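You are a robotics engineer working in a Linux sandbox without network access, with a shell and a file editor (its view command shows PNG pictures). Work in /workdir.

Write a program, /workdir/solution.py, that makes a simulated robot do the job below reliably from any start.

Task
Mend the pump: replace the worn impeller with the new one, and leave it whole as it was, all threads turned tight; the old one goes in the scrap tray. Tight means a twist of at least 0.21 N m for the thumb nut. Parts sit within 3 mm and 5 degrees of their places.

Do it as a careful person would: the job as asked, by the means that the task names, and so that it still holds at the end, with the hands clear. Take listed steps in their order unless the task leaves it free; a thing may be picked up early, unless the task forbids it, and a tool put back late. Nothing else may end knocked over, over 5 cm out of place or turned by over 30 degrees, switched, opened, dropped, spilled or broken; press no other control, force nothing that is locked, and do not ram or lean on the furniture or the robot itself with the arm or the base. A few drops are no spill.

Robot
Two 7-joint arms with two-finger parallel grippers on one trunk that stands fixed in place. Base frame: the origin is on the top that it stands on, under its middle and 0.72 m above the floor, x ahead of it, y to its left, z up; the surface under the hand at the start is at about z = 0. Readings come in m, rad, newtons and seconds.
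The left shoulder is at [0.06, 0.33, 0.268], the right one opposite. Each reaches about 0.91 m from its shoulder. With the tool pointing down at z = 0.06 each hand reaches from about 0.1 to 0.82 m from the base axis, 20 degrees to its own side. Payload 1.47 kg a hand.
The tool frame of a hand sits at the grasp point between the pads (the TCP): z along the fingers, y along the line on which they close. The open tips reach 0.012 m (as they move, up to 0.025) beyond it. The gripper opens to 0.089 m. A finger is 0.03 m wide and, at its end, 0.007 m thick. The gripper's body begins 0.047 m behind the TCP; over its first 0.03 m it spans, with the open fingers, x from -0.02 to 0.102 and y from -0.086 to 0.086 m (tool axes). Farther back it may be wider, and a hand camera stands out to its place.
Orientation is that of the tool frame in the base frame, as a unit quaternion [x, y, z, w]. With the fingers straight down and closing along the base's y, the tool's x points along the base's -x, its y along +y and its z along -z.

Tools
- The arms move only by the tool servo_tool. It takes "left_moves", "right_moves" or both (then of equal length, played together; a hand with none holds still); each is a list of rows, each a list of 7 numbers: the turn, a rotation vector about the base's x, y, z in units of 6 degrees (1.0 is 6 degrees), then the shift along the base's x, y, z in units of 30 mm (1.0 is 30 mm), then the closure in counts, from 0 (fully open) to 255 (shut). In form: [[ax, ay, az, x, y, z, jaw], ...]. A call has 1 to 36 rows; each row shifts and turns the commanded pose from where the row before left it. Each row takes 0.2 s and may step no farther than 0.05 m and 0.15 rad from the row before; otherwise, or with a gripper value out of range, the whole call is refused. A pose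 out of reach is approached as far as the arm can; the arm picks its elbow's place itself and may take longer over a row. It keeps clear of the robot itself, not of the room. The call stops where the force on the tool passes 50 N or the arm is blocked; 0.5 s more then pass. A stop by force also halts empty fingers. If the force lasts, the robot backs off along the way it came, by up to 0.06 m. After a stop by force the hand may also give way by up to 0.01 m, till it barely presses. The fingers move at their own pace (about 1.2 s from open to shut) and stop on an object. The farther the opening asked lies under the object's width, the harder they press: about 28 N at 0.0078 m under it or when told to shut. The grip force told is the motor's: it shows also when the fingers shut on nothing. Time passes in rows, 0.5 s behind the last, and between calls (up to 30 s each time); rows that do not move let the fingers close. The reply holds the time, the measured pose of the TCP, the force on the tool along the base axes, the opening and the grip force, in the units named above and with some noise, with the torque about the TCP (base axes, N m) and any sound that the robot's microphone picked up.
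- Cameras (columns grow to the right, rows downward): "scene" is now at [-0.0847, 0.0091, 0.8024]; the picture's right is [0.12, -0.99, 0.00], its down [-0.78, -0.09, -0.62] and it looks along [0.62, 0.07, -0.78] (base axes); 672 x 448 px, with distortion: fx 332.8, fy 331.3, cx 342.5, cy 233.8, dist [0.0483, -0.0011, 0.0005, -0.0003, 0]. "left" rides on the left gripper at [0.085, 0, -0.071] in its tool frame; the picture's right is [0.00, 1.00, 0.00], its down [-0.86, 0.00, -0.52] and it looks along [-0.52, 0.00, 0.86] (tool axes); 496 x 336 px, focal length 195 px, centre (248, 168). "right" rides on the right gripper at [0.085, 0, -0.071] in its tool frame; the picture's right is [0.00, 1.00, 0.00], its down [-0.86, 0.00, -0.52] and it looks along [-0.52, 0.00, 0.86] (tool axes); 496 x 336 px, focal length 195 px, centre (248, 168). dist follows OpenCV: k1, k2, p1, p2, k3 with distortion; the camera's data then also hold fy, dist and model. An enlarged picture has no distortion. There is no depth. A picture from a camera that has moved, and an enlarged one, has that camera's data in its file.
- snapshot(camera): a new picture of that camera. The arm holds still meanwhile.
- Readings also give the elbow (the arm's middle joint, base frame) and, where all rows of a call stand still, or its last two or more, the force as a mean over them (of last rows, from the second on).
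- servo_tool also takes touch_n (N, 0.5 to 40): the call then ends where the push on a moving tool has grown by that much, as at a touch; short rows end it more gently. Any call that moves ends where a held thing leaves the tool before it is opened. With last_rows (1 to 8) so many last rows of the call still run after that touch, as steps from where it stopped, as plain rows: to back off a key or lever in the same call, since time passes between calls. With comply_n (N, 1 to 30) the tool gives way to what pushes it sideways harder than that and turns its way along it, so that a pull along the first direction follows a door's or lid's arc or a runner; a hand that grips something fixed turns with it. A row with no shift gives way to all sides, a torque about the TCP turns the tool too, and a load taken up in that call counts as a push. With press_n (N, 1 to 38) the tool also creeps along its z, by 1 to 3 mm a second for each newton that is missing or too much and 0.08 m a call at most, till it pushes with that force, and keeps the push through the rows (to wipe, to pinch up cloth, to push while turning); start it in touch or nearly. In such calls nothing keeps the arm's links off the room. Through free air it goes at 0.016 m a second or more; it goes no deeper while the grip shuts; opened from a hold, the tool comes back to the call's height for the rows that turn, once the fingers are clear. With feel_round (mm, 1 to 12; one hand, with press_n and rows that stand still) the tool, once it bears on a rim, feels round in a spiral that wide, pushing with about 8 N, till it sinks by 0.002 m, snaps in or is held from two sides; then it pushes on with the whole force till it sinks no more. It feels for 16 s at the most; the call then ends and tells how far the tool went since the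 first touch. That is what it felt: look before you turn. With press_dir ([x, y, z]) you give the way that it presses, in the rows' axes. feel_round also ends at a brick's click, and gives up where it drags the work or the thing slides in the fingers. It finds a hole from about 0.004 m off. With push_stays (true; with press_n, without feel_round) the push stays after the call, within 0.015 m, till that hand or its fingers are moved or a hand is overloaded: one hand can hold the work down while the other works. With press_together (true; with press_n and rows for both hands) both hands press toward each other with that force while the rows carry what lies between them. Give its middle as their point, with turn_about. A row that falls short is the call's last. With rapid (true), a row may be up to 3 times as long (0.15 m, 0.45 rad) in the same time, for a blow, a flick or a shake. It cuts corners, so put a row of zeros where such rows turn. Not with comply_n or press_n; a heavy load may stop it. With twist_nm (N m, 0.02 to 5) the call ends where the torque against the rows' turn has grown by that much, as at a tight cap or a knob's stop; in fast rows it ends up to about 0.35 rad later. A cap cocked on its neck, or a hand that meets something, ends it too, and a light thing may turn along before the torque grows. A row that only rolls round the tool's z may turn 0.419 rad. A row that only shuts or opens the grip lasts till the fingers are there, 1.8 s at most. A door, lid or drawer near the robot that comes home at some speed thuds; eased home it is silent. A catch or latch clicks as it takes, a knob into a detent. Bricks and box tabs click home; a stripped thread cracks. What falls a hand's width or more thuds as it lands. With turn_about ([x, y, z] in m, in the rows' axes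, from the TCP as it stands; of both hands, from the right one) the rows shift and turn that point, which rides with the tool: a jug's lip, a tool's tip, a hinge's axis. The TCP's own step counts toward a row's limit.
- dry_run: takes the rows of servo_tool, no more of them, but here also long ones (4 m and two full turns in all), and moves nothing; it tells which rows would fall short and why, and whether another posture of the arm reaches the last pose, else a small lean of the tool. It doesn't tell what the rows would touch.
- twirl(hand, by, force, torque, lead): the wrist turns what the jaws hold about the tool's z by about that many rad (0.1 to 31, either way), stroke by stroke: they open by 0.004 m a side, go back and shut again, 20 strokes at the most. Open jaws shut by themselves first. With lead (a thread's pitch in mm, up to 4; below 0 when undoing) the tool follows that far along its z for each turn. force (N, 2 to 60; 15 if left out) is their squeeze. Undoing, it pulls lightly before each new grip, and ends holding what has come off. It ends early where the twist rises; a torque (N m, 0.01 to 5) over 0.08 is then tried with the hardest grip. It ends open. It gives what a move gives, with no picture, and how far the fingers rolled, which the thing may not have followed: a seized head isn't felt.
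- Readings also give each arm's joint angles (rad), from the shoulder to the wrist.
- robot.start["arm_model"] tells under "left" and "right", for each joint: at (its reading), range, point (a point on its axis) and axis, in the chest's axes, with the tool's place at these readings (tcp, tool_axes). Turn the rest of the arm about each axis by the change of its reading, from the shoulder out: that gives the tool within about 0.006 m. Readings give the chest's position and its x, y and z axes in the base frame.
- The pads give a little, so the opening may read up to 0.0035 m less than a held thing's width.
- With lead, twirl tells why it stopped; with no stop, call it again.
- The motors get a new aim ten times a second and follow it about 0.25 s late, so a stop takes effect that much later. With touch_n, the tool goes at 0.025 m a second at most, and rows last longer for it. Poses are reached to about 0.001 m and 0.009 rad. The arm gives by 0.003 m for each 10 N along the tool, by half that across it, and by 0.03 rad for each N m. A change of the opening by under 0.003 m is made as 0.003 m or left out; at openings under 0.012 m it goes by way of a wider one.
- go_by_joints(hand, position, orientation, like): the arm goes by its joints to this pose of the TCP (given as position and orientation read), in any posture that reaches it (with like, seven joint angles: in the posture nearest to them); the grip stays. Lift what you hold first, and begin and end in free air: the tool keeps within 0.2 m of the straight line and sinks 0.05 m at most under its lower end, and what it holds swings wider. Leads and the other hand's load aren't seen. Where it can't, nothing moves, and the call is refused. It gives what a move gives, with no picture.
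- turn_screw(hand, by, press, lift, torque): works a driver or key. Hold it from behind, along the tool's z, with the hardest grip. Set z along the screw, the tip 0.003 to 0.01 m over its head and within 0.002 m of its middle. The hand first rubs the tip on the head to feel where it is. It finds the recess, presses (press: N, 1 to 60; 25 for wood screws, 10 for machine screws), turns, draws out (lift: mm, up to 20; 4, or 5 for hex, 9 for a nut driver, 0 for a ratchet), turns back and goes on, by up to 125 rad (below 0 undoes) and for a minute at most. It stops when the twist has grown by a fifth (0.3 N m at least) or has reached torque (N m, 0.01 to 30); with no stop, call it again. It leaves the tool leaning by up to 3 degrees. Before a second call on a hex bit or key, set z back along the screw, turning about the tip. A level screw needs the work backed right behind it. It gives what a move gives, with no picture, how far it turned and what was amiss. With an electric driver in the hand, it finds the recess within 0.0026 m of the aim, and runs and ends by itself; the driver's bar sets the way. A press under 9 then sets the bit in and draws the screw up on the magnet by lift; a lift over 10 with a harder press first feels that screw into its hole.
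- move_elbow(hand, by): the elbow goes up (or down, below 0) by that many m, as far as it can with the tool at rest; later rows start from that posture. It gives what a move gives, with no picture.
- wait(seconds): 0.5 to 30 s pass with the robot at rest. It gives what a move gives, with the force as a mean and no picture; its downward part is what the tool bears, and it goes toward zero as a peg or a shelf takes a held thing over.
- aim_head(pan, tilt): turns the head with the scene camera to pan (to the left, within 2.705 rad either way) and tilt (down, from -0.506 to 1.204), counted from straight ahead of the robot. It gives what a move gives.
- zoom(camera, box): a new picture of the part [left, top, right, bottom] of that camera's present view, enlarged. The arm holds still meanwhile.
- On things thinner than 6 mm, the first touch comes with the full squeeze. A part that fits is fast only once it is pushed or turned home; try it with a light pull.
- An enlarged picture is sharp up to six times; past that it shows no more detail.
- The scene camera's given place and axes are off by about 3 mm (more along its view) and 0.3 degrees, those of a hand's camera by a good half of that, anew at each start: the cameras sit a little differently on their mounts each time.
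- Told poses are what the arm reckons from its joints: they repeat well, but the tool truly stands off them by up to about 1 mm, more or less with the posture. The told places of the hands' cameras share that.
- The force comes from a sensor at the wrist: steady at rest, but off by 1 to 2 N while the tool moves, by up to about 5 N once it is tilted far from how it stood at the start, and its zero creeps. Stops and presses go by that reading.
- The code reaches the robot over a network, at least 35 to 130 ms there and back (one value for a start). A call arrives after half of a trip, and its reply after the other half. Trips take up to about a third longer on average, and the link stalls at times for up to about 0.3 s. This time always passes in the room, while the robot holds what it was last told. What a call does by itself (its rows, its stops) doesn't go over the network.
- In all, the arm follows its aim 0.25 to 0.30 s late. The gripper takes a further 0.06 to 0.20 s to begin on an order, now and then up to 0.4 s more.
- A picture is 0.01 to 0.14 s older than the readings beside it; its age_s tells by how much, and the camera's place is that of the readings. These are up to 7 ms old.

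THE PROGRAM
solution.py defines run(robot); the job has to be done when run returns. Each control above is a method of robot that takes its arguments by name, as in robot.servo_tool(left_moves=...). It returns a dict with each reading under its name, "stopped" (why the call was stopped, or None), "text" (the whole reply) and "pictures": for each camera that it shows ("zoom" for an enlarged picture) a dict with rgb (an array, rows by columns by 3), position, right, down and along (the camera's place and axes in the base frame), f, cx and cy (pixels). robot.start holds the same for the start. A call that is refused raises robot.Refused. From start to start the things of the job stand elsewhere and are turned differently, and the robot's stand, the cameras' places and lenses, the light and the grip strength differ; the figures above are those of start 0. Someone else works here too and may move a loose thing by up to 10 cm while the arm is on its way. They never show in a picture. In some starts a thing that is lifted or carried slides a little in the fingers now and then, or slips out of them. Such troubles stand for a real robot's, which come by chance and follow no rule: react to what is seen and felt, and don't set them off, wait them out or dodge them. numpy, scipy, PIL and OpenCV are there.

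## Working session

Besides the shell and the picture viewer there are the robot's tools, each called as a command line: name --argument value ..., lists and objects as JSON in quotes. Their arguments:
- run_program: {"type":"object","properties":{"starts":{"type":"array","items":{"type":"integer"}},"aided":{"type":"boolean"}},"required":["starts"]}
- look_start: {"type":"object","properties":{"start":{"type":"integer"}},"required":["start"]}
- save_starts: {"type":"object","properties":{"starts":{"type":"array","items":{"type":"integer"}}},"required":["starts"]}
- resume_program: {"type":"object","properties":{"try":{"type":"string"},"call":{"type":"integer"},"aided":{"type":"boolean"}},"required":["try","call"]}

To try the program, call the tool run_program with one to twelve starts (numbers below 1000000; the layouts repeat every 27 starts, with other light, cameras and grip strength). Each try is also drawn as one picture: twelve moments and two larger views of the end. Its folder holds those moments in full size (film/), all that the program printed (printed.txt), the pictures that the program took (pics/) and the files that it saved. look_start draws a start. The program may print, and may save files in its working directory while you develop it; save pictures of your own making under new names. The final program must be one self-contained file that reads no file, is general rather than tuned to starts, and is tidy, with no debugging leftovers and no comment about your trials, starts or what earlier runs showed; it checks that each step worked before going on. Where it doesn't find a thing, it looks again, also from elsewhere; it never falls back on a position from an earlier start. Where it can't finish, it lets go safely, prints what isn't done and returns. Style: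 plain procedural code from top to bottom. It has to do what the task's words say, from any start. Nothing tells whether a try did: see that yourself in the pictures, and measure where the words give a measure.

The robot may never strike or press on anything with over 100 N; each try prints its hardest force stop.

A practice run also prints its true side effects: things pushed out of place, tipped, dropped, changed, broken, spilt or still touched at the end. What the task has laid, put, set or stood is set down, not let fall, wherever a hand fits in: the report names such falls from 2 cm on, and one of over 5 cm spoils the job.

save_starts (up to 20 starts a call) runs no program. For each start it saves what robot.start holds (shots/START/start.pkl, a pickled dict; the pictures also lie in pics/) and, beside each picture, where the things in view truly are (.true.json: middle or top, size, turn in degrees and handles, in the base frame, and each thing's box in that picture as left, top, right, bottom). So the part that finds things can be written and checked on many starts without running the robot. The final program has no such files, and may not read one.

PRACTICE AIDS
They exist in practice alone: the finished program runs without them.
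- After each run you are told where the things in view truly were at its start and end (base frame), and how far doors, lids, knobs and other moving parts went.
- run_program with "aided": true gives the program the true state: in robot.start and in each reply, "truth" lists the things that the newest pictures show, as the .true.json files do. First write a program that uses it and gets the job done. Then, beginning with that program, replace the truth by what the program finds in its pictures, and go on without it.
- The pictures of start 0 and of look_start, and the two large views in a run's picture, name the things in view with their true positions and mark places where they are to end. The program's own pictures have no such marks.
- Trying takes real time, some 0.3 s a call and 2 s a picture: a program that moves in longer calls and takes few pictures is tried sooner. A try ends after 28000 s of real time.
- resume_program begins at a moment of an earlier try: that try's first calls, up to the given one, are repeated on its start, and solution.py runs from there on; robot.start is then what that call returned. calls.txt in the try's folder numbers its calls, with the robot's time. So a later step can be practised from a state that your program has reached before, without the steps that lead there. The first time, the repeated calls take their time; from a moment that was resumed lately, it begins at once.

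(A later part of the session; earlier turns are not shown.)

```bash
cd /workdir && sed -n 520,940p solution.py
```

```text
        angles = np.linspace(0, 2 * np.pi, count if radius > 0.005 else count // 2, endpoint=False)
        outward = np.stack([np.cos(angles), np.sin(angles), 0 * angles], 1)
        ring = [x, 0, z] + radius * outward
        facing = np.full(len(ring), from_top == (z > 0))
        near = (((eye - ring) * outward).sum(1) > 0) == from_top
        past_knurl = apart(ring + (eye - ring) * COLLAR / (eye[2] + 1e-9)) > NUT.radius + 0.0007
        shown = {"all": facing, "near": near, "far": ~near, "collar": near & past_knurl,
                 "flanks": facing & (abs(outward[:, 1]) > 0.3),
                 "outer": facing & (outward[:, 0] * np.sign(x) > -0.4)}[shows]
        points.append(ring[shown])
        tangents.append(np.cross(UP, outward[shown]))
    return np.concatenate(points), np.concatenate(tangents)


def normals(view, points, tangents):
    """Pixels of edge points, and unit vectors across the edge there."""
    pixels = project(view, points)
    along = project(view, points + 1e-4 * tangents) - pixels
    along /= np.maximum(np.linalg.norm(along, axis=-1, keepdims=True), 1e-9)
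    return pixels, along[..., ::-1] * [1, -1]


def edge_field(view, kind, blur):
    """Per pixel, the doubled angle of the colour gradient; its length is 1 on a clear edge."""
    image = cv2.GaussianBlur(view.lab * np.float32(kind.tint), (0, 0), blur)
    down, right = np.gradient(image, axis=(0, 1))
    xx, yy, xy = (right * right).sum(-1), (down * down).sum(-1), (right * down).sum(-1)
    faint = 4 * np.median(xx + yy) + ((3.0 if kind is NUT else 0.5) / blur) ** 2
    return np.stack([xx - yy, 2 * xy], -1) / (xx + yy + faint)[..., None]


def outline_scores(view, field, kind, places, turn):
    """How well the picture's edges agree with the part at each of these places, up to 1."""
    points, tangents = outline(kind, turn.inv().apply(view.at - places.mean(0)), 32)
    points, tangents = turn.apply(points), turn.apply(tangents)
    if np.ptp(places, axis=0).max() < 0.04:
        shown = ~view.hidden(points + places.mean(0))
        points, tangents = (points[shown], tangents[shown]) if shown.sum() > 10 else (points, tangents)
    scores = []
    for first in range(0, len(places), 10000):
        pixels, across = normals(view, places[first:first + 10000, None] + points, tangents)
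        doubled = np.stack([across[..., 0] ** 2 - across[..., 1] ** 2, 2 * across[..., 0] * across[..., 1]], -1)
        scores.append(((sample(field, pixels) * doubled).sum(-1) * in_frame(view, pixels)).mean(1))
    return np.concatenate(scores)


def best_match(view, kind, places, turns, step):
    """The score, place and turn of the best of these guesses, which lie `step` apart."""
    field = edge_field(view, kind, max(1.0, 0.55 * step / pixel_size(view, places.mean(0))))
    scores = np.array([outline_scores(view, field, kind, places, turn) for turn in turns])
    k, i = np.unravel_index(scores.argmax(), scores.shape)
    return scores[k, i], places[i], turns[k]


def lattice(middle, span, step, axes=((1, 0, 0), (0, 1, 0))):
    offsets = np.arange(-span, span + step / 2, step)
    return middle + np.stack(np.meshgrid(offsets, offsets), -1).reshape(-1, 2) @ np.array(axes, float)


def find_edges(view, kind, at, turn, reach):
    """For each point of the outline, the edge that the picture has within `reach` of it."""
    metres = pixel_size(view, at)
    image = cv2.GaussianBlur(view.lab * np.float32(kind.tint), (0, 0), max(1.0, 0.00015 / metres))
    points, tangents = outline(kind, turn.inv().apply(view.at - at), 96)
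    pixels, across = normals(view, at + turn.apply(points), turn.apply(tangents))
    shown = in_frame(view, pixels) & ~view.hidden(at + turn.apply(points))
    offsets = np.linspace(-1, 1, 41) * max(reach / metres, 2.0)
    probes = pixels[:, None] + offsets[:, None] * across[:, None]
    slope = np.linalg.norm(sample(image, probes + across[:, None]) - sample(image, probes - across[:, None]), axis=-1)
    peak = (slope * np.exp(-0.5 * (offsets / offsets[-1]) ** 2)).argmax(1)
    strength = slope[np.arange(len(peak)), peak]
    crest = np.maximum(slope - 0.7 * strength[:, None], 0) * (abs(offsets - offsets[peak, None]) < 3.0) + 1e-9
    return SimpleNamespace(
        points=points, across=across, metres=metres, reach=reach, shown=shown,
        found=pixels + across * ((crest * offsets).sum(1) / crest.sum(1))[:, None],
        weight=strength ** 2 / (strength ** 2 + 1.5 ** 2) * (abs(peak - 20) < 20) * shown)


def misses(view, edges, at, turn):
    return ((project(view, at + turn.apply(edges.points)) - edges.found) * edges.across).sum(1) * edges.metres


def tempered(view, edges, at, turn):
    """The misses as residuals in which stray edges count for little."""
    scale = edges.reach / 3
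    return edges.weight * np.arctan(misses(view, edges, at, turn) / scale) * scale / 0.001


def share_on_edges(view, edges, at, turn):
    hits = (abs(misses(view, edges, at, turn)) < max(0.0006, edges.metres)) & (edges.weight > 0.35)
    return hits.sum() / max(edges.shown.sum(), 30)


def fit_outline(views, kind, at, turn, freedom, mount_freedom=np.zeros(6)):
    """Draw the outline onto the edges in these views.

    `freedom` tells how far the part may shift along and turn about the base's axes,
    `mount_freedom` the same for the camera and its own axes. The result has the part's place
    and turn, the camera's correction, and the share of the outline that lies on edges.
    """
    scale = np.concatenate([freedom, mount_freedom])
    free = np.flatnonzero(scale)

    def state(values):
        change = np.zeros(12)
        change[free] = values * scale[free]
        return at + change[:3], Rot.from_rotvec(change[3:6]) * turn, change[6:]

    def residuals(values):
        place, pose, mount = state(values)
        return np.concatenate([tempered(remounted(view, mount), found, place, pose)
                               for view, found in zip(views, edges)] + [values])

    values = np.zeros(len(free))
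    for reach in (0.005, 0.004, 0.003) * mount_freedom.any().item() + (0.0022, 0.0015, 0.001, 0.0007):
        place, pose, mount = state(values)
        edges = [find_edges(remounted(view, mount), kind, place, pose, reach) for view in views]
        values = least_squares(residuals, values, max_nfev=12).x
    place, pose, mount = state(values)
    share = min(share_on_edges(remounted(view, mount), found, place, pose) for view, found in zip(views, edges))
    return SimpleNamespace(at=place, turn=pose, mount=mount, share=share)


def fit_resting(view, kind, at, turn, span):
    """Find a part within `span` of `at`, at that height and turned about as given."""
    turnable = kind in (COVER, PUMP) or np.sin(tilt_of(turn)) > 0.5
    turns = [upright(yaw) * turn for yaw in np.radians(np.arange(-8, 9, 2) if turnable else np.zeros(1))]
    _, at, turn = best_match(view, kind, lattice(at, span, 0.0015), turns, 0.0015)
    return fit_outline([view], kind, at, turn, np.array([0.005, 0.005, 0, 0, 0, 0.05 * turnable]))


def fit_held(view, part, at, turn):
    """Find a part between the fingers, where it may have slid or turned; `turn` has its y across them."""
    eared = part.kind is COVER
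    turns = [turn * upright(yaw) for yaw in np.radians(np.arange(-12, 13, 2) if eared else np.zeros(1))]
    forward, downward = turn.apply([[1, 0, 0], [0, 0, -1]])
    _, place, pose = best_match(view, part.kind, at + np.outer(np.arange(-10, 11) / 1000, forward), turns, 0.0015)
    fit = fit_outline([view], part.kind, place, pose, np.array([0.003, 0.003, 0, 0, 0, 0.05 * eared]))
    if abs((fit.at - at) @ forward) < 0.0012 and fit.share > 0.6:
        return fit
    slides = lattice(at + (0.004 + 0.003 * eared) * downward, 0.008 + 0.003 * eared, 0.001, [forward, downward])
    _, place, pose = best_match(view, part.kind, slides, turns, 0.001)
    return fit_outline([view], part.kind, place, pose, np.array([0.003, 0.003, 0.003, 0, 0, 0.05 * eared]))


# ---------------------------------------------------------------- finding things

def likeliest(sights):
    return max(sights, key=lambda sight: sight[0], default=(0.0, None, None))


def patches(view, mask, height, sizes):
    """Places, at this height, of the patches of a mask that are of a size between these two."""
    _, _, stats, middles = cv2.connectedComponentsWithStats(mask.astype(np.uint8))
    places = [back_project(view, middle, height) for middle in middles[1:]]
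    return [place for place, area in zip(places, stats[1:, cv2.CC_STAT_AREA])
            if sizes[0] < np.sqrt(area) * pixel_size(view, place) < sizes[1] and apart(place) < 1.1]


def spot_pump(views):
    """Score, place and yaw of the likeliest pair of red nuts with the cover between them."""
    sights = []
    for view in views:
        for a, b in combinations(patches(view, is_red(view.lab), NUT.seat + 0.012, (0.013, 0.04)), 2):
            if abs(apart(a, b) - 2 * STUD_OFFSET) < 0.014:
                places = lattice((a + b) / 2 * [1, 1, 0] + COVER.seat * UP, 0.006, 0.002)
                score, at, _ = best_match(view, PUMP, places, [upright(bearing(a - b))], 0.002)
                sights.append((score, at, bearing(a - b)))
    return likeliest(sights)


def bare_bench(view, cells):
    """The pixels that show bare bench, and its colour; most of these map cells are taken to be bare."""
    smooth = cv2.GaussianBlur(view.lab, (0, 0), 1.2)
    points = GRID[cells][::7]
    pixels = project(view, points)
    x, y = pixels[in_frame(view, pixels) & ~view.hidden(points)].astype(int).T
    if len(x) < 20:
        return np.zeros(smooth.shape[:2], bool), np.median(smooth, (0, 1))
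    colour = np.median(smooth[y, x], 0)
    slope = np.sqrt((np.array(np.gradient(smooth, axis=(0, 1))) ** 2).sum((0, -1)))
    alike = (np.linalg.norm(smooth[..., 1:] - colour[1:], axis=-1) < 6) & (abs(smooth[..., 0] / colour[0] - 0.95) < 0.3)
    regions, _ = ndimage.label(ndimage.binary_opening(alike & (slope < 1.1), iterations=2))
    votes = np.bincount(regions[y, x], minlength=regions.max() + 1)
    votes[0] = 0
    return (votes > 0.08 * len(x))[regions], colour


def mapped(view, mask, height=0.0):
    """A mask of pixels, laid onto the map at this height."""
    pixels = project(view, GRID + height * UP)
    return (sample(mask.astype(np.float32), pixels) > 0.5) & in_frame(view, pixels)


def on_map(image, points):
    cells = np.round((points[..., :2] - GRID[0, 0, :2]) / CELL).astype(int)
    cells = np.clip(cells, 0, np.array(image.shape) - 1)
    return image[cells[..., 0], cells[..., 1]]


def spot_tray(job, views):
    """Score, place and yaw of the likeliest yellow square with bench round it."""
    evidence = np.zeros(GRID.shape[:2])
    for view in views:
        yellow, bare = is_yellow(view.lab), bare_bench(view, job.bare)[0]
        evidence += mapped(view, yellow, TRAY_FLOOR) & mapped(view, yellow, TRAY_RIM - 0.003)
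        evidence -= 9 * (mapped(view, bare) | mapped(view, bare, TRAY_RIM))
    evidence = np.sign(evidence)
    offsets = lattice(np.zeros(3), 0.14, CELL).reshape(57, 57, 3).transpose(1, 0, 2)
    best = (0.0, None, None)
    for yaw in np.radians(np.arange(0, 90, 6)):
        size = abs(offsets @ upright(yaw).as_matrix()).max(-1) - TRAY_WIDTH / 2
        inside, around = size < -0.002, (size > 0) & (size < 0.02)
        scores = cv2.filter2D(evidence, -1, inside / inside.sum() - 0.4 * around / around.sum())
        scores[apart(GRID, job.pump.at) > 0.5] = 0
        cell = np.unravel_index(scores.argmax(), scores.shape)
        if scores[cell] > best[0]:
            best = (scores[cell], GRID[cell].copy(), yaw)
    return best


def coloured_like(view, part, bench, shaded=False):
    """The pixels that could belong to this part; white in the shade looks grey."""
    if part.colour == "red":
        return is_red(view.lab)
    if part.colour == "brown":
        return is_brown(view.lab)
    neutral = np.linalg.norm(view.lab[..., 1:] - bench[1:], axis=-1) < 18
    return neutral & (view.lab[..., 0] > bench[0] * (1.1 if part.colour == "white" and not shaded else 0.7))


def share_of(view, mask, points):
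    """For each row of points, the share of them that the mask covers."""
    chunks = np.array_split(project(view, points), 1 + len(points) // 10000)
    return np.concatenate([sample(mask.astype(np.float32), chunk).mean(1) for chunk in chunks])


def spot_part(job, views, part, around, span):
    """Score, place and yaw of the likeliest sight of a part that stands on the bench."""
    kind, sights = part.kind, []
    free = lattice(around * [1, 1, 0], span, 0.003)
    for middle in (job.pump.at, POLE, *SHOULDER.values()):
        free = free[apart(free, middle) > 0.055 + min(kind.radius, 0.053)]
    for place in part.not_at + [other.at for other in job.parts if other is not part and not other.lost]:
        free = free[apart(free, place) > 0.02]
    circle = np.array([level(angle) for angle in np.arange(12) * np.pi / 6]) * min(kind.radius, 0.05)
    body = np.concatenate([0.7 * circle + 0.3 * kind.height * UP, 0.15 * circle + kind.height * UP])
    for view in views:
        places = free[in_frame(view, project(view, free))]
        if len(places) == 0:
            continue
        bare, bench = bare_bench(view, job.bare)
        coloured = share_of(view, coloured_like(view, part, bench), places[:, None] + body)
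        alone = share_of(view, bare, places[:, None] + circle * (1.3 + 0.015 / kind.radius))
        looks = 0.3 * np.minimum(coloured / 0.6, 1) + 0.2 * np.minimum(alone / 0.4, 1) - 0.2
        likely = np.argsort(-looks)[:max((looks > 0.1).sum(), 1)]
        shape = PLATE if kind is COVER else kind
        field = edge_field(view, kind, max(0.8, 0.0016 / pixel_size(view, around)))
        scores = outline_scores(view, field, shape, places[likely], upright(0.0)) + looks[likely]
        at, turn = places[likely[scores.argmax()]], upright(0.0)
        if kind is COVER:
            turns = [upright(yaw) for yaw in np.radians(np.arange(0, 180, 3))]
            _, at, turn = best_match(view, COVER, lattice(at, 0.006, 0.002), turns, 0.003)
        sights.append((scores.max(), at, yaw_of(turn)))
    return likeliest(sights)


def vantages(job, hand, around):
    """Take a hand, high over the bench, to one place after another from where it sees `around`."""
    offset = around - SHOULDER[hand]
    azimuth, radius = np.clip(bearing(offset), -1.6, 1.6), np.clip(apart(offset), 0.3, 0.52)
    for swing, farther, spin in ((-0.2, 0.0, -1.6), (0.2, 0.0, 1.6), (0.0, 0.08, 0.0), (0.0, -0.08, -2.5 * SIDE[hand])):
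        take_hand(job, hand)
        vantage = pose_of(hand, [azimuth + swing, max(radius + farther, 0.3), LOOKOUT, spin, 0.0])
        poses = route(hand, present_stance(job, hand), vantage, LOOKOUT)
        if can_follow(job, hand, poses):
            job.jaw[hand] = 0.0
            follow(job, hand, poses)
            yield hand


def hands_for(job, place):
    """Both hands, first the one at work unless the place is far from it."""
    return sorted(SIDE, key=lambda hand: max(apart(place, SHOULDER[hand]), 0.6) - 0.05 * (hand == job.hand))


def look_around(job, around):
    """Views of a place, one after the other: from the hands high above it, and from the head."""
    for hand in hands_for(job, around):
        for _ in vantages(job, hand, around):
            yield snapshot(job, hand)
        park(job, hand)
        call(job, "aim_head", pan=float(np.clip(bearing(around), -1.3, 1.3)),
             tilt=float(min(np.arctan2(0.8, apart(around) + 0.08), 1.2)))
        yield snapshot(job, "scene")


def search(job, name, spot, enough, around, views):
    """The place and yaw that `spot` finds in these views, or else in a new one."""
    for seen in chain([views], ([view] for view in look_around(job, around))):
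        score, at, yaw = spot(seen)
        if score >= enough:
            return at, yaw
    raise Setback(f"the {name} is not to be seen")


def find_tray(job, views):
    at, job.tray.yaw = search(job, "scrap tray", lambda seen: spot_tray(job, seen), 0.55, job.pump.at, views)
    job.tray.at = at + TRAY_FLOOR * UP


def in_tray(job, at, margin=0.0):
    return abs(upright(job.tray.yaw).inv().apply(at - job.tray.at)[:2]).max() < TRAY_WIDTH / 2 - margin


def place_pump(job, pump):
    """Work out from the pump's place where each part sits on it."""
    job.pump = pump
    ear = STUD_OFFSET * level(pump.yaw)
    for part, offset in zip(job.parts, (ear, -ear, 0, 0, 0)):
        part.seat[:] = pump.at * [1, 1, 0] + offset + part.kind.seat * UP


def survey(job):
    """Swing the arms out of the way, and find the pump, the bare bench, the tray and the new impeller."""
    pictures = job.robot.start["pictures"]
    views = [view_of(pictures["scene"])] + [hand_view(job, hand, pictures[hand]) for hand in SIDE]
    for hand in SIDE:
        park(job, hand)
    views.append(snapshot(job, "scene"))
    at, job.cover.yaw = search(job, "pump", spot_pump, 0.45, np.array([0.4, 0.0, 0.0]), views)
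    place_pump(job, SimpleNamespace(at=at, yaw=job.cover.yaw))
    job.bare = abs(apart(GRID, at) - 0.17) < 0.07
    job.bare = np.any([mapped(view, bare_bench(view, job.bare)[0]) for view in views], axis=0)
    find_tray(job, views)
    job.new.at, _ = search(job, job.new.name, lambda seen: spot_part(job, seen, job.new, at, 0.4), 0.8, at, views)
    known = (apart(GRID, at) < 0.13) | (apart(GRID, job.tray.at) < 0.125) | (apart(GRID, job.new.at) < 0.07)
    job.headroom = CELL * ndimage.distance_transform_edt(ndimage.binary_closing(job.bare | known, iterations=3))


# ---------------------------------------------------------------- finding a part that fell or was moved

def marks(job, view, part, around):
    """Per pixel, how surely it shows the part's colour or, of the cover, its dark bore."""
    def blurred(mask, size):
        return cv2.GaussianBlur(mask.astype(np.float32), (0, 0), size / pixel_size(view, around))

    bare, bench = bare_bench(view, job.bare)
    if part.kind is COVER:
        bore = view.lab[..., 0] < 0.7 * bench[0]
        return 1.3 * (blurred(bore, 0.004) - blurred(bore, 0.018))
    return blurred(coloured_like(view, part, bench, shaded=True) & ~bare, 0.004)


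def marked_points(kind, tilt):
    """Points of a part that show its mark from above when it lies at this tilt; the first is the surest."""
    if kind is IMPELLER:
        disc = [0.027 * level(angle) + 0.003 * UP for angle in np.arange(8) * np.pi / 4]
        return np.array([0.008 * UP, 0.022 * UP, 0.028 * UP, 0.034 * UP, *disc])
    return np.array([UP * (kind.waist if kind is NUT else kind.height * (tilt < np.pi / 2))])


def marked_places(job, views, strengths, part, around):
    """Places near `around`, and not on the other parts, where all views show the part's mark."""
    step = 0.002 if part.kind is NUT else 0.003
    places = lattice(around * [1, 1, 0], 0.08, step) + np.arange(0.005, 0.14, step)[:, None, None] * UP
    sure = np.ones(places.shape[:2], bool)
    for view, strength in zip(views, strengths):
        pixels = project(view, places)
        sure &= (sample(strength, pixels) > 0.55) & in_frame(view, pixels)
    for other in job.parts:
        if other is not part and other.colour == part.colour and not other.lost:
            sure &= np.linalg.norm(places - other.at - other.kind.waist * UP, axis=-1) > 1.6 * other.kind.radius
    places = places[sure]
    return places[::1 + len(places) // 12000]


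def could_rest(job, kind, fit):
    """Whether a part could lie so: neither in the bench, nor in the air clear of the pump and the tray."""
    lowest = fit.at[2] + min(fit.turn.apply([x, 0, z])[2] - radius * np.sin(tilt_of(fit.turn))
                             for x, z, radius, _ in kind.rings)
    propped = apart(fit.at, job.pump.at) < 0.14 or in_tray(job, fit.at, -0.05)
    return -0.01 < lowest < (SPOUT_TOP + 0.01 if propped else 0.03)


def fit_lying(job, views, part, around):
    """Find a part in two views, whichever way it lies. Gives None if nothing has its colour."""
    def covered(places, turn):
        points = places[:, None] + turn.apply(marked_points(part.kind, tilt_of(turn)))
        return np.min([share_of(view, (2 * strength).clip(0, 1), points)
                       for view, strength in zip(views, strengths)], axis=0)

    strengths = [marks(job, view, part, around) for view in views]
    marked = marked_places(job, views, strengths, part, around)
    if len(marked) == 0:
        return None
    shape = PLATE if part.kind is COVER else part.kind
    fields = [edge_field(view, shape, max(1.0, 0.06 * part.kind.width / pixel_size(view, around))) for view in views]
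    guesses, steps = [], 12 if part.kind is NUT else 18
    for tilt in np.linspace(0, np.pi, steps + 1):
        for yaw in np.linspace(0, 2 * np.pi, max(1, round(2 * steps * np.sin(tilt))), endpoint=False):
            turn = Rot.from_euler("ZY", [yaw, tilt])
            places = marked - turn.apply(marked_points(part.kind, tilt)[0])
            cover = covered(places, turn)
            places, cover = places[cover > cover.max() - 0.1], cover[cover > cover.max() - 0.1]
            scores = np.array([outline_scores(view, field, shape, places, turn) for view, field in zip(views, fields)])
            guesses.append((scores.max(1).sum() + cover.max(), places[scores.sum(0).argmax()], turn))
    fits = []
    for _, at, turn in sorted(guesses, key=lambda guess: -guess[0])[:6]:
        fit = fit_outline(views, shape, at, turn, np.array([0.005, 0.005, 0.005, 0.1, 0.1, 0.1]),
                          np.array([0.001, 0.001, 0, 0, 0, 0]))
        fit.share *= covered(fit.at[None], fit.turn)[0] ** 2 * could_rest(job, shape, fit)
        if part.kind is COVER:
            turns = [fit.turn * upright(yaw) for yaw in np.radians(np.arange(0, 180, 2))]
            fit.turn = best_match(remounted(views[0], fit.mount), COVER, fit.at[None], turns, 0.003)[2]
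        fits.append(fit)
    return max(fits, key=lambda fit: fit.share)


def examine(job, part, around):
    """Look at a place from several sides; gives the part's place and turn if it lies there, else None."""
```

```bash
cd /workdir && sed -n 940,1340p solution.py
```

```text
    """Look at a place from several sides; gives the part's place and turn if it lies there, else None."""
    views, fits = [], []
    for hand in islice(chain(*[vantages(job, hand, around) for hand in hands_for(job, around)]), 4):
        view = close_up(job, hand, around * [1, 1, 0] + 0.04 * UP, part.kind.radius + 0.07)
        for other in views:
            fit = fit_lying(job, [other, view], part, around)
            if fit and fit.share > 0.6:
                return fit
            fits += [fit] if fit and fit.share > 0.47 else []
        views.append(view)
    return max(fits, key=lambda fit: fit.share, default=None)


def stray_places(job, view, part):
    """Places on the bench that show the part's mark and where no other part stands, the nearest first."""
    known = [other.at + other.kind.waist * UP for other in job.parts if other is not part and not other.lost]
    bench = ndimage.binary_dilation(job.bare | (job.headroom > 0), iterations=8)
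    sizes = (0.035, 0.09) if part.kind is IMPELLER else (0.012, 0.04)
    places = [place for place in patches(view, marks(job, view, part, part.at) > 0.55, part.kind.waist, sizes)
              if on_map(bench, place) and all(apart(place, shoulder) > 0.065 for shoulder in SHOULDER.values())
              and all(apart(back_project(view, project(view, place), at[2]), at) > 0.02 for at in known)]
    return sorted(places, key=lambda place: apart(place, part.at))


def locate(job, part):
    """The place and turn of a part that is not where it was."""
    examined = []
    for view in look_around(job, part.at):
        places, fits = stray_places(job, view, part), []
        if part.kind is not NUT:
            score, at, yaw = spot_part(job, [view], part, part.at, 0.3)
            if score >= 0.8:
                return SimpleNamespace(at=at, turn=upright(yaw))
            places = [part.at] * bool(part.not_at) + [at] * int(score > 0.55) + [part.at] + places
        for place in places:
            if all(apart(place, other) > 0.04 for other in examined) and len(fits) < 2:
                examined.append(place)
                fit = examine(job, part, place)
                if fit and fit.share > 0.6:
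                    return fit
                fits += [fit] if fit else []
        if fits:
            return max(fits, key=lambda fit: fit.share)
    raise Setback(f"the {part.name} is not to be seen")


# ---------------------------------------------------------------- choosing a hand, a grip and a place

def grip_for(kind, lean, heading=0.0):
    """The tool's pose in the frame of the upright part that it holds."""
    turn = attitude(heading, lean)
    return (kind.tips + HALF_FINGER * abs(np.sin(lean))) * UP - TIP * turn.apply(UP), turn


def holding(grip, foot, yaw):
    """The tool's pose when the part stands at `foot`."""
    return foot + upright(yaw).apply(grip[0]), upright(yaw) * grip[1]


def held_at(job, hand, part):
    """The place and turn of the part in the hand."""
    position, turn = tool_pose(job, hand)
    own = turn * part.grip[1].inv()
    return position - own.apply(part.grip[0]), own


def pump_shape(job):
    """The pump as upright cylinders (place, radius, top); its outlet may be on either side."""
    outlet = upright(job.pump.yaw).apply(np.concatenate([OUTLET, -OUTLET]))
    things = [(job.pump.at, 0.053, COVER.seat)] + [(job.pump.at + point, 0.01, 0.068) for point in outlet]
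    for nut in job.nuts:
        things += [(nut.seat, 0.018, COVER.seat), (nut.seat, 0.003, STUD_TOP)]
    return things


def obstacles(job, part, foot):
    """Upright cylinders (x, y, radius, top) that a hand must keep clear of with the part at `foot`."""
    things = [(shoulder, 0.065, 0.34) for shoulder in SHOULDER.values()] + [(POLE, 0.06, 1.0)]
    astray = apart(foot, part.seat) > 0.005
    if astray:
        things += pump_shape(job) + [(job.pump.at, 0.09, 0.008)]
    for other in job.parts:
        if other is not part and not other.lost and (astray or not other.seated):
            radius = 0.053 if other.kind is COVER and other.seated else other.kind.radius
            things += [(other.at, radius, other.at[2] + other.kind.tips - 0.005),
                       (other.at, other.kind.width / 2, other.at[2] + other.kind.height)]
    if in_tray(job, foot, -0.02):
        rim = [level(angle) / abs(level(angle)).max() for angle in np.arange(96) * np.pi / 48]
        things += [(job.tray.at + point, 0.003, TRAY_RIM) for point in upright(job.tray.yaw).apply(rim) * 0.073]
    else:
        things.append((job.tray.at, 0.09, TRAY_RIM))
    return np.array([[*at[:2], radius, top] for at, radius, top in things])


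def efforts(job, hand, part, grip, foot, yaws):
    """How awkward it is to hold the part at `foot` at each yaw; 0 is easy, over 15 not worth a try."""
    turned = Rot.from_rotvec(np.outer(yaws, UP))
    positions, axes = foot + turned.apply(grip[0]), (turned * grip[1]).as_matrix()
    shape = HAND_SHAPE[:, :3].copy()
    shape[:4, 1] += np.sign(shape[:4, 1]) * (part.pinch.width - NUT.width) / 2
    shape[:4, 2] += tip_reach(part.pinch.width) - TIP
    balls = positions[:, None] + (axes @ shape.T).transpose(0, 2, 1)

    wrists = balls[:, -1] - SHOULDER[hand]
    reach = np.hypot(apart(wrists) - 0.076, wrists[:, 2])
    effort = np.maximum(0.24 - reach, reach - 0.56).clip(0) / 0.03 + 20 * ((reach < 0.14) | (reach > 0.645))

    (heading, lean), azimuth = heading_and_lean(grip[1]), bearing(foot - SHOULDER[hand])
    headings = yaws + heading
    spins = abs(wrap(headings - azimuth - SIDE[hand] * SPIN_MIDDLE))
    effort += 0.1 * spins + (spins - 2.0).clip(0) * 2 + 20 * (spins > SPIN_LIMIT)
    effort += 15 * (axes[:, :, 2] @ level(azimuth) - 0.6).clip(0)     # in line with the forearm, the wrist flips
    for place, bad_heading in job.snags:
        effort += 5 * (apart(place, positions) < 0.05) * np.exp(-(wrap(headings - bad_heading) / 0.5) ** 2)

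    things = obstacles(job, part, foot)
    gaps = np.hypot((apart(balls[:, :, None], things) - things[:, 2]).clip(0),
                    (balls[:, :, None, 2] - things[:, 3]).clip(0)).min(-1) - HAND_SHAPE[:, 3]
    effort += ((0.025 - gaps).clip(0) / 0.01).sum(1) + 10 * (gaps < -0.003).any(1)
    low = np.sin(lean) ** 4
    off_bench = (HAND_SHAPE[:, 3] * (1 + low) + 0.02 - on_map(job.headroom, balls)).clip(0).sum(1)
    return effort + off_bench * (10 + 100 * low)


def yaws_for(job, hand, part, foot):
    """The ways round that the part may be put at `foot`. One that is still to be turned over goes crosswise."""
    if part.lost:
        return bearing(foot - SHOULDER[hand]) + np.array([-1.9, -1.6, -1.3, 1.3, 1.6, 1.9])
    if part.pinch is COVER:
        squaring = wrap(2 * (job.pump.yaw - part.yaw)) / 2 if foot is part.seat else 0.0
        return part.yaw + squaring + np.array([0, np.pi])
    return HEADINGS


def way_to(job, hand, part, grip, foot, first=()):
    """The easiest yaw at which the hand can bring the part to `foot` after the poses `first`, or None."""
    yaws = yaws_for(job, hand, part, foot)
    start = stance_of(hand, first[-1], SIDE[hand] * SPIN_MIDDLE) if first else present_stance(job, hand)
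    turning = abs(wrap(yaws + heading_and_lean(grip[1])[0] - start[0] - start[3]))
    effort = efforts(job, hand, part, grip, foot, yaws) + turning * (1.5 if part.kind is COVER else 0.3)
    for k in np.argsort(effort)[:12]:
        onward = route(hand, start, holding(grip, foot, yaws[k]), travel_height(job, part))
        if effort[k] < 15 and can_follow(job, hand, [*first, *onward]):
            return yaws[k]
    return None


def way_down(job, hand, grasp):
    """Poses that lead the open hand over a grasp and down to it."""
    return route(hand, present_stance(job, hand), raised(grasp, HOVER), travel_height(job)) + [grasp]


def by_hand(job, options):
    """The options (cost, hand, ...) in order of cost, hand by hand; each hand is made ready in its turn."""
    options = sorted(options, key=lambda option: option[0])
    for hand in dict.fromkeys(option[1] for option in options):
        take_hand(job, hand)
        yield from [option[1:] for option in options if option[1] == hand][:40]


def choose_grasp(job, part, goal):
    """A hand, grip and yaw to take the part with and, if there is a goal, to bring it there; or None."""
    straight = goal is part.seat or (part.seated and part.kind is not IMPELLER)
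    options, ruled_out = [], set()
    for hand, lean in product(SIDE, (0.0,) if straight else part.kind.leans):
        grip = grip_for(part.kind, lean)
        headings = yaws_for(job, hand, part, part.at.copy())
        effort = efforts(job, hand, part, grip, part.at, headings)
        effort += 3 * abs(lean) + 2 * (hand != job.hand) + 2 * (hand not in job.mount)
        if goal is not None:
            there = efforts(job, hand, part, grip, goal, yaws_for(job, hand, part, goal))
            effort += np.minimum(there, there.min() + 5 * (part.kind is COVER))     # the cover keeps its way round
        options += [(cost, hand, lean, heading) for cost, heading in zip(effort, headings) if cost < 17]
    for hand, lean, heading in by_hand(job, options):
        yaw = part.yaw if part.kind is COVER else heading
        grip = grip_for(part.kind, lean, heading - yaw)
        poses = way_down(job, hand, holding(grip, part.at, yaw))
        if (hand, lean) not in ruled_out and can_follow(job, hand, poses):
            if goal is None or way_to(job, hand, part, grip, goal, poses) is not None:
                return hand, grip, yaw
            ruled_out.add((hand, lean))
    return None


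def free_spots(job, hand, part):
    """Places on the bare bench for the part in this hand, the handiest first."""
    spots = GRID[::3, ::3].reshape(-1, 3)
    spots = spots[(apart(spots, job.pump.at) < 0.6) & (apart(spots, job.tray.at) > 0.1)]
    room = np.minimum(on_map(CELL * ndimage.distance_transform_edt(job.bare), spots), on_map(job.headroom, spots))
    shunned = part.dead_ends + [at for at, _ in job.snags]
    things = np.vstack([obstacles(job, part, np.zeros(3))] + [[*at[:2], 0.03, 0] for at in shunned])
    room = np.minimum(room, (apart(spots[:, None], things) - things[:, 2]).min(1)) - part.kind.radius
    goal = job.tray.at if part is job.worn else part.seat
    cost = apart(spots, part.seat) + 3 * ((0.12 if part.lost else 0.05) - room).clip(0) + 10 * (room < 0.015)
    cost += sum(2 * (0.3 - apart(spots, column)).clip(0) for column in (POLE, *SHOULDER.values()))
    cost += 5 * (SHOULDER[hand][0] + 0.04 - spots[:, 0]).clip(0)     # behind the shoulders, the arms cross
    if part.pinch is COVER:     # it keeps its yaw, so the camera needs room on that side
        camera = holding(part.grip, spots, part.yaw)[0] + (upright(part.yaw) * part.grip[1]).apply(HAND_CAMERA.at)
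        cost += 8 * (0.06 - on_map(job.headroom, camera)).clip(0)
    if part.kind is NUT and job.worn.seated:     # nothing heavy is to be carried over a nut
        for end in (job.tray.at, job.new.at, *free_spots(job, hand, job.cover)[:1]):
            cost += 3 * (0.09 - np.minimum(off_line(spots, job.pump.at, end), apart(spots, end) - 0.04)).clip(0)

    def effort_at_goal(user):
        return 2 * (user != hand) + min(efforts(job, user, part, grip_for(part.kind, lean), goal, HEADINGS).min()
                                        + 3 * abs(lean) for lean in (part.kind.leans if part is job.worn else (0.0,)))

    for user in {hand, min(SIDE, key=effort_at_goal)}:
        cost += 3 * (abs(apart(spots, SHOULDER[user]) - 0.46) - (0.06 if part.lost else 0.13)).clip(0)
    chosen = []
    for k in np.argsort(cost):
        if cost[k] < 10 and len(chosen) < 16 and (apart(spots[chosen], spots[k]) > 0.05).all():
            chosen.append(k)
            cost[k] += 0.05 * efforts(job, hand, part, part.grip, spots[k], yaws_for(job, hand, part, spots[k])).min()
    return spots[sorted(chosen, key=lambda k: cost[k])]


def waist_height(kind, tilt):
    """How high a part's waist is as it stands upright, lies on its side or stands on its head."""
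    return np.interp(tilt, [0, np.pi / 2, np.pi], [kind.waist, kind.radius, kind.height - kind.waist])


def righting_grips(kind, tilt):
    """Ways to take a part that lies at this tilt and to set it down, upright if one move will do it.

    Each way has a cost, the camera's side (0: the one that the part's top points to, pi: the other),
    the grip about the waist, the grip about the spot under it once it is set down, and the tilt then.
    """
    def over_corner(lean, ahead, depth):
        return HALF_FINGER * abs(np.sin(lean)) + ahead * np.sin(lean) + depth * np.cos(lean)

    ends = (0.0, np.pi / 2, np.pi) if kind is NUT else (0.0,)
    for side, end, put_lean, ahead in product((0.0, np.pi), ends, LEANS, (0.0, -0.006, 0.006, -0.011, 0.011)):
        take_lean = put_lean - np.cos(side) * (tilt - end)
        if -0.56 < take_lean < 1.12:
            lean, room = (take_lean, waist_height(kind, tilt)) if kind is NUT else (put_lean, kind.waist)
            depth = min(0.012, (room - kind.tips - over_corner(lean, ahead, 0.0)) / np.cos(lean))
            height = max(waist_height(kind, end), over_corner(put_lean, ahead, depth))
            fall = height - waist_height(kind, end)
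            if depth > 0.002 and fall < 0.009:
                take, put, pinch = attitude(0.0, take_lean), attitude(0.0, put_lean), [ahead, 0, TIP - depth]
                cost = 9 * end + 2 * (abs(take_lean) + abs(put_lean)) + 100 * abs(ahead) + 400 * (fall - depth)
                yield cost, side, (-take.apply(pinch), take), (height * UP - put.apply(pinch), put), end


def edge_reach(edge):
    """The point of an edge pinch in the tool's frame."""
    return (tip_reach(edge.width) - EDGE_DEPTH) * UP


def turning_grips(kind, tilt):
    """Ways like those of `righting_grips` to take an overturned part by its edge and stand it on the far edge."""
    edge, reach = kind.edge, edge_reach(kind.edge)
    for side, take_lean in product((0.0, np.pi), LEANS):
        put_lean = take_lean + np.cos(side) * (tilt - ON_EDGE)
        if edge.least_lean < put_lean < 1.45:
            take, put = attitude(0.0, take_lean), attitude(0.0, put_lean)
            pinch = (kind.radius - edge.arm * np.cos(ON_EDGE)) * level(side) + edge.arm * np.sin(ON_EDGE) * UP
            cost = 2 * (take_lean ** 2 + put_lean ** 2)
            yield cost, side, (-take.apply(reach), take), (pinch - put.apply(reach), put), 0.0


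def handles(part, turn):
    """The points that a part, turned so, can be pinched at; each with the sides that its top leans to, and its tilt."""
    if part.pinch is COVER.edge:
        ears = zip((1, -1), turn.apply([[1, 0, 0], [-1, 0, 0]]))
        return [(part.pinch.point * [end, 1, 1], np.array([bearing(ear)]), np.pi - np.arcsin(ear[2]))
                for end, ear in ears]
    sides = HEADINGS if np.sin(tilt_of(turn)) < 0.01 else np.array([bearing(turn.apply(UP))])
    return [(part.pinch.point if part.pinch.arm else part.kind.waist * UP, sides, tilt_of(turn))]


def choose_righting(job, part, lying):
    """A hand, a point of the part, a heading, two grips and the final tilt for setting down a part that lies so."""
    overturned = part.kind is not NUT and tilt_of(lying.turn) > ON_EDGE + 0.1
    part.pinch, options = part.kind.edge if overturned else part.kind, []
    for hand, (point, sides, tilt) in product(SIDE, handles(part, lying.turn)):
        for cost, side, take, put, end in (turning_grips if overturned else righting_grips)(part.kind, tilt):
            effort = efforts(job, hand, part, take, lying.at + lying.turn.apply(point), sides + side)
            options += [(cost + own + 2 * (hand != job.hand), hand, point, heading, take, put, end)
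                        for own, heading in zip(effort, sides + side) if own < 28]
    for hand, point, heading, take, put, end in by_hand(job, options):
        if can_follow(job, hand, way_down(job, hand, holding(take, lying.at + lying.turn.apply(point), heading))):
            return hand, point, heading, take, put, end
    raise Setback(f"neither hand can get at the {part.name}")


def choose_drag(job, part, top):
    """A hand, its pose with the shut fingertips on the top of a nut, and the shift that leads out into the open."""
    things, paths = obstacles(job, part, top), top + np.array([np.outer(DRAG, level(way)) for way in HEADINGS])
    room = np.minimum((apart(paths[:, :, None], things) - things[:, 2]).min(-1), on_map(job.headroom, paths))
    path = paths[room.clip(max=0.04).sum(1).argmax()]
    part.pinch, options = SHUT, []
    for hand, lean in product(SIDE, NUT.leans):
        grip = -attitude(0.0, lean).apply([-HALF_FINGER * np.sign(lean), 0, TIP]), attitude(0.0, lean)
        effort = np.max([efforts(job, hand, part, grip, at, HEADINGS) for at in path], axis=0)
        options += [(cost + 5 * lean + 2 * (hand != job.hand), hand, holding(grip, top, heading))
                    for cost, heading in zip(effort, HEADINGS) if cost < 28]
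    for hand, pose in by_hand(job, options):
        if can_follow(job, hand, way_down(job, hand, pose) + [(pose[0] + path[-1] - top, pose[1])]):
            return hand, pose, path[-1] - top
    raise Setback(f"neither hand can draw out the {part.name}")


# ---------------------------------------------------------------- measuring the pump

def roll_range(job, hand, higher=HOVER):
    """How far the last joint can turn either way, both at the present place and this much higher."""
    ends, up = [], rows_through(job, hand, [raised(tool_pose(job, hand), higher)])
    for limit in (-SPIN_LIMIT, SPIN_LIMIT):
        angle = limit - spin_joint(job, hand)
        rows = roll_rows(job, hand, angle)
        free = len(rows)
        for first in ([], up):
            short = first_short_row(job, hand, first + rows)
            free = free if short is None else min(free, max(short - len(first) - 0.5, 0))
        ends.append(spin_joint(job, hand) + angle * free / len(rows))
    if ends[1] - ends[0] < 1.0:
        raise snagged(job, hand, f"the {hand} wrist has no room to turn")
    return ends


def calibrate(job, hand):
    """From over the pump, look at it from three sides to learn where it is and how the camera sits on the hand."""
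    low, high = roll_range(job, hand, 0.02)
    position, views = tool_pose(job, hand)[0], []
    job.mount.pop(hand, None)
    for spin, higher in zip(np.linspace(low, high, 7)[1::2], (0.02, 0.0, 0.01)):
        play(job, hand, roll_rows(job, hand, spin - spin_joint(job, hand)))
        follow(job, hand, [(position + higher * UP, tool_pose(job, hand)[1])])
        views.append(close_up(job, hand, job.pump.at + 0.02 * UP, 0.103))
    fits = [fit_resting(view, PUMP, job.pump.at, upright(job.pump.yaw), 0.021) for view in views]
    fit = fit_outline(views, PUMP, np.mean([fit.at for fit in fits], axis=0),
                      max(fits, key=lambda fit: fit.share).turn, np.array([0.005, 0.005, 0, 0, 0, 0.05]),
                      np.array([0.002, 0.002, 0.003, 0.003, 0.003, 0.003]))
    if fit.share < 0.6:
        raise Setback(f"the {hand} camera's views of the pump do not agree")
    job.mount[hand], job.pump_seen[hand] = fit.mount, SimpleNamespace(at=fit.at, yaw=yaw_of(fit.turn))
    place_pump(job, job.pump_seen[hand])
    job.cover.yaw = job.pump.yaw


def measure_with(job, hand):
    """Take a hand over the pump, if it gets there, and let it measure."""
    take_hand(job, hand)
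    for spin in (-0.9, 0.0, -1.8, 0.9, 1.8):
        heading = bearing(job.pump.at - SHOULDER[hand]) + SIDE[hand] * spin
        over = holding(grip_for(COVER, 0.0), job.pump.at + HOVER * UP, heading)
        if can_follow(job, hand, route(hand, present_stance(job, hand), over, travel_height(job))):
            job.jaw[hand] = 0.0
            travel(job, hand, over)
            return calibrate(job, hand)


def measure_pump(job):
    """Let each hand that has room over the pump measure it; the one that is better placed comes last."""
    for hand in sorted(SIDE, key=lambda hand: -abs(apart(job.pump.at, SHOULDER[hand]) - 0.48)):
        persist(job, measure_with, hand, tries=3)
    if not job.pump_seen:
        raise Setback("neither hand can measure the pump")


# ---------------------------------------------------------------- handling a part

def look_down(job, hand, kind, at, turn, grasp, span):
    """Take the open hand over a grasp and measure from there where the part is. Gives None if it is not there."""
    job.jaw[hand] = 0.0
    travel(job, hand, raised(grasp, HOVER))
    view = close_up(job, hand, at + turn.apply(0.5 * kind.height * UP), kind.radius + 0.02)
    fit = fit_resting(view, kind, at, turn, span)
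    if tilt_of(turn) < 0.1 and (kind is NUT or apart(fit.at, at) > 0.004):     # a part just out of view can half fit
        return fit if fit.share > (0.7 if kind is NUT else 0.6) else None
    return fit if fit.share > 0.45 else None


def approach(job, hand, part, grasp):
    """From over a grasp, bring the open fingers round the part, the last of the way along their length."""
    play(job, hand, jaw_rows(job, hand, part.pinch.width + (0.012 if part.kind is NUT else 0.018)))
    for distance in (0.045, 0.0):
        pose = grasp[0] - distance * grasp[1].apply(UP), grasp[1]
        if feel(job, hand, pose, 6):
            raise snagged(job, hand, f"the fingers met something on the way to the {part.name}")
        settle(job, hand, pose)


def shut_on(job, hand, part):
    if not holds(job, hand, part):
        play(job, hand, jaw_rows(job, hand, 0.0))
    if not holds(job, hand, part):
        part.lost |= not part.seated
        raise Setback(f"the fingers missed the {part.name}")


def work_along(job, hand, part, force):
    """Turn a part that binds on its pin to and fro, while pulling it up or, with a force below 0, pushing it down."""
    position, turn = tool_pose(job, hand)
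    angles = (0.15 if part.kind is IMPELLER else 0.005) * np.sin(np.arange(1, 13) * np.pi / 6)
    poses = [(part.seat + upright(angle).apply(position - part.seat), upright(angle) * turn) for angle in angles]
    play(job, hand, rows_through(job, hand, poses), press_n=abs(force), press_dir=[0, 0, int(np.sign(force))])
```

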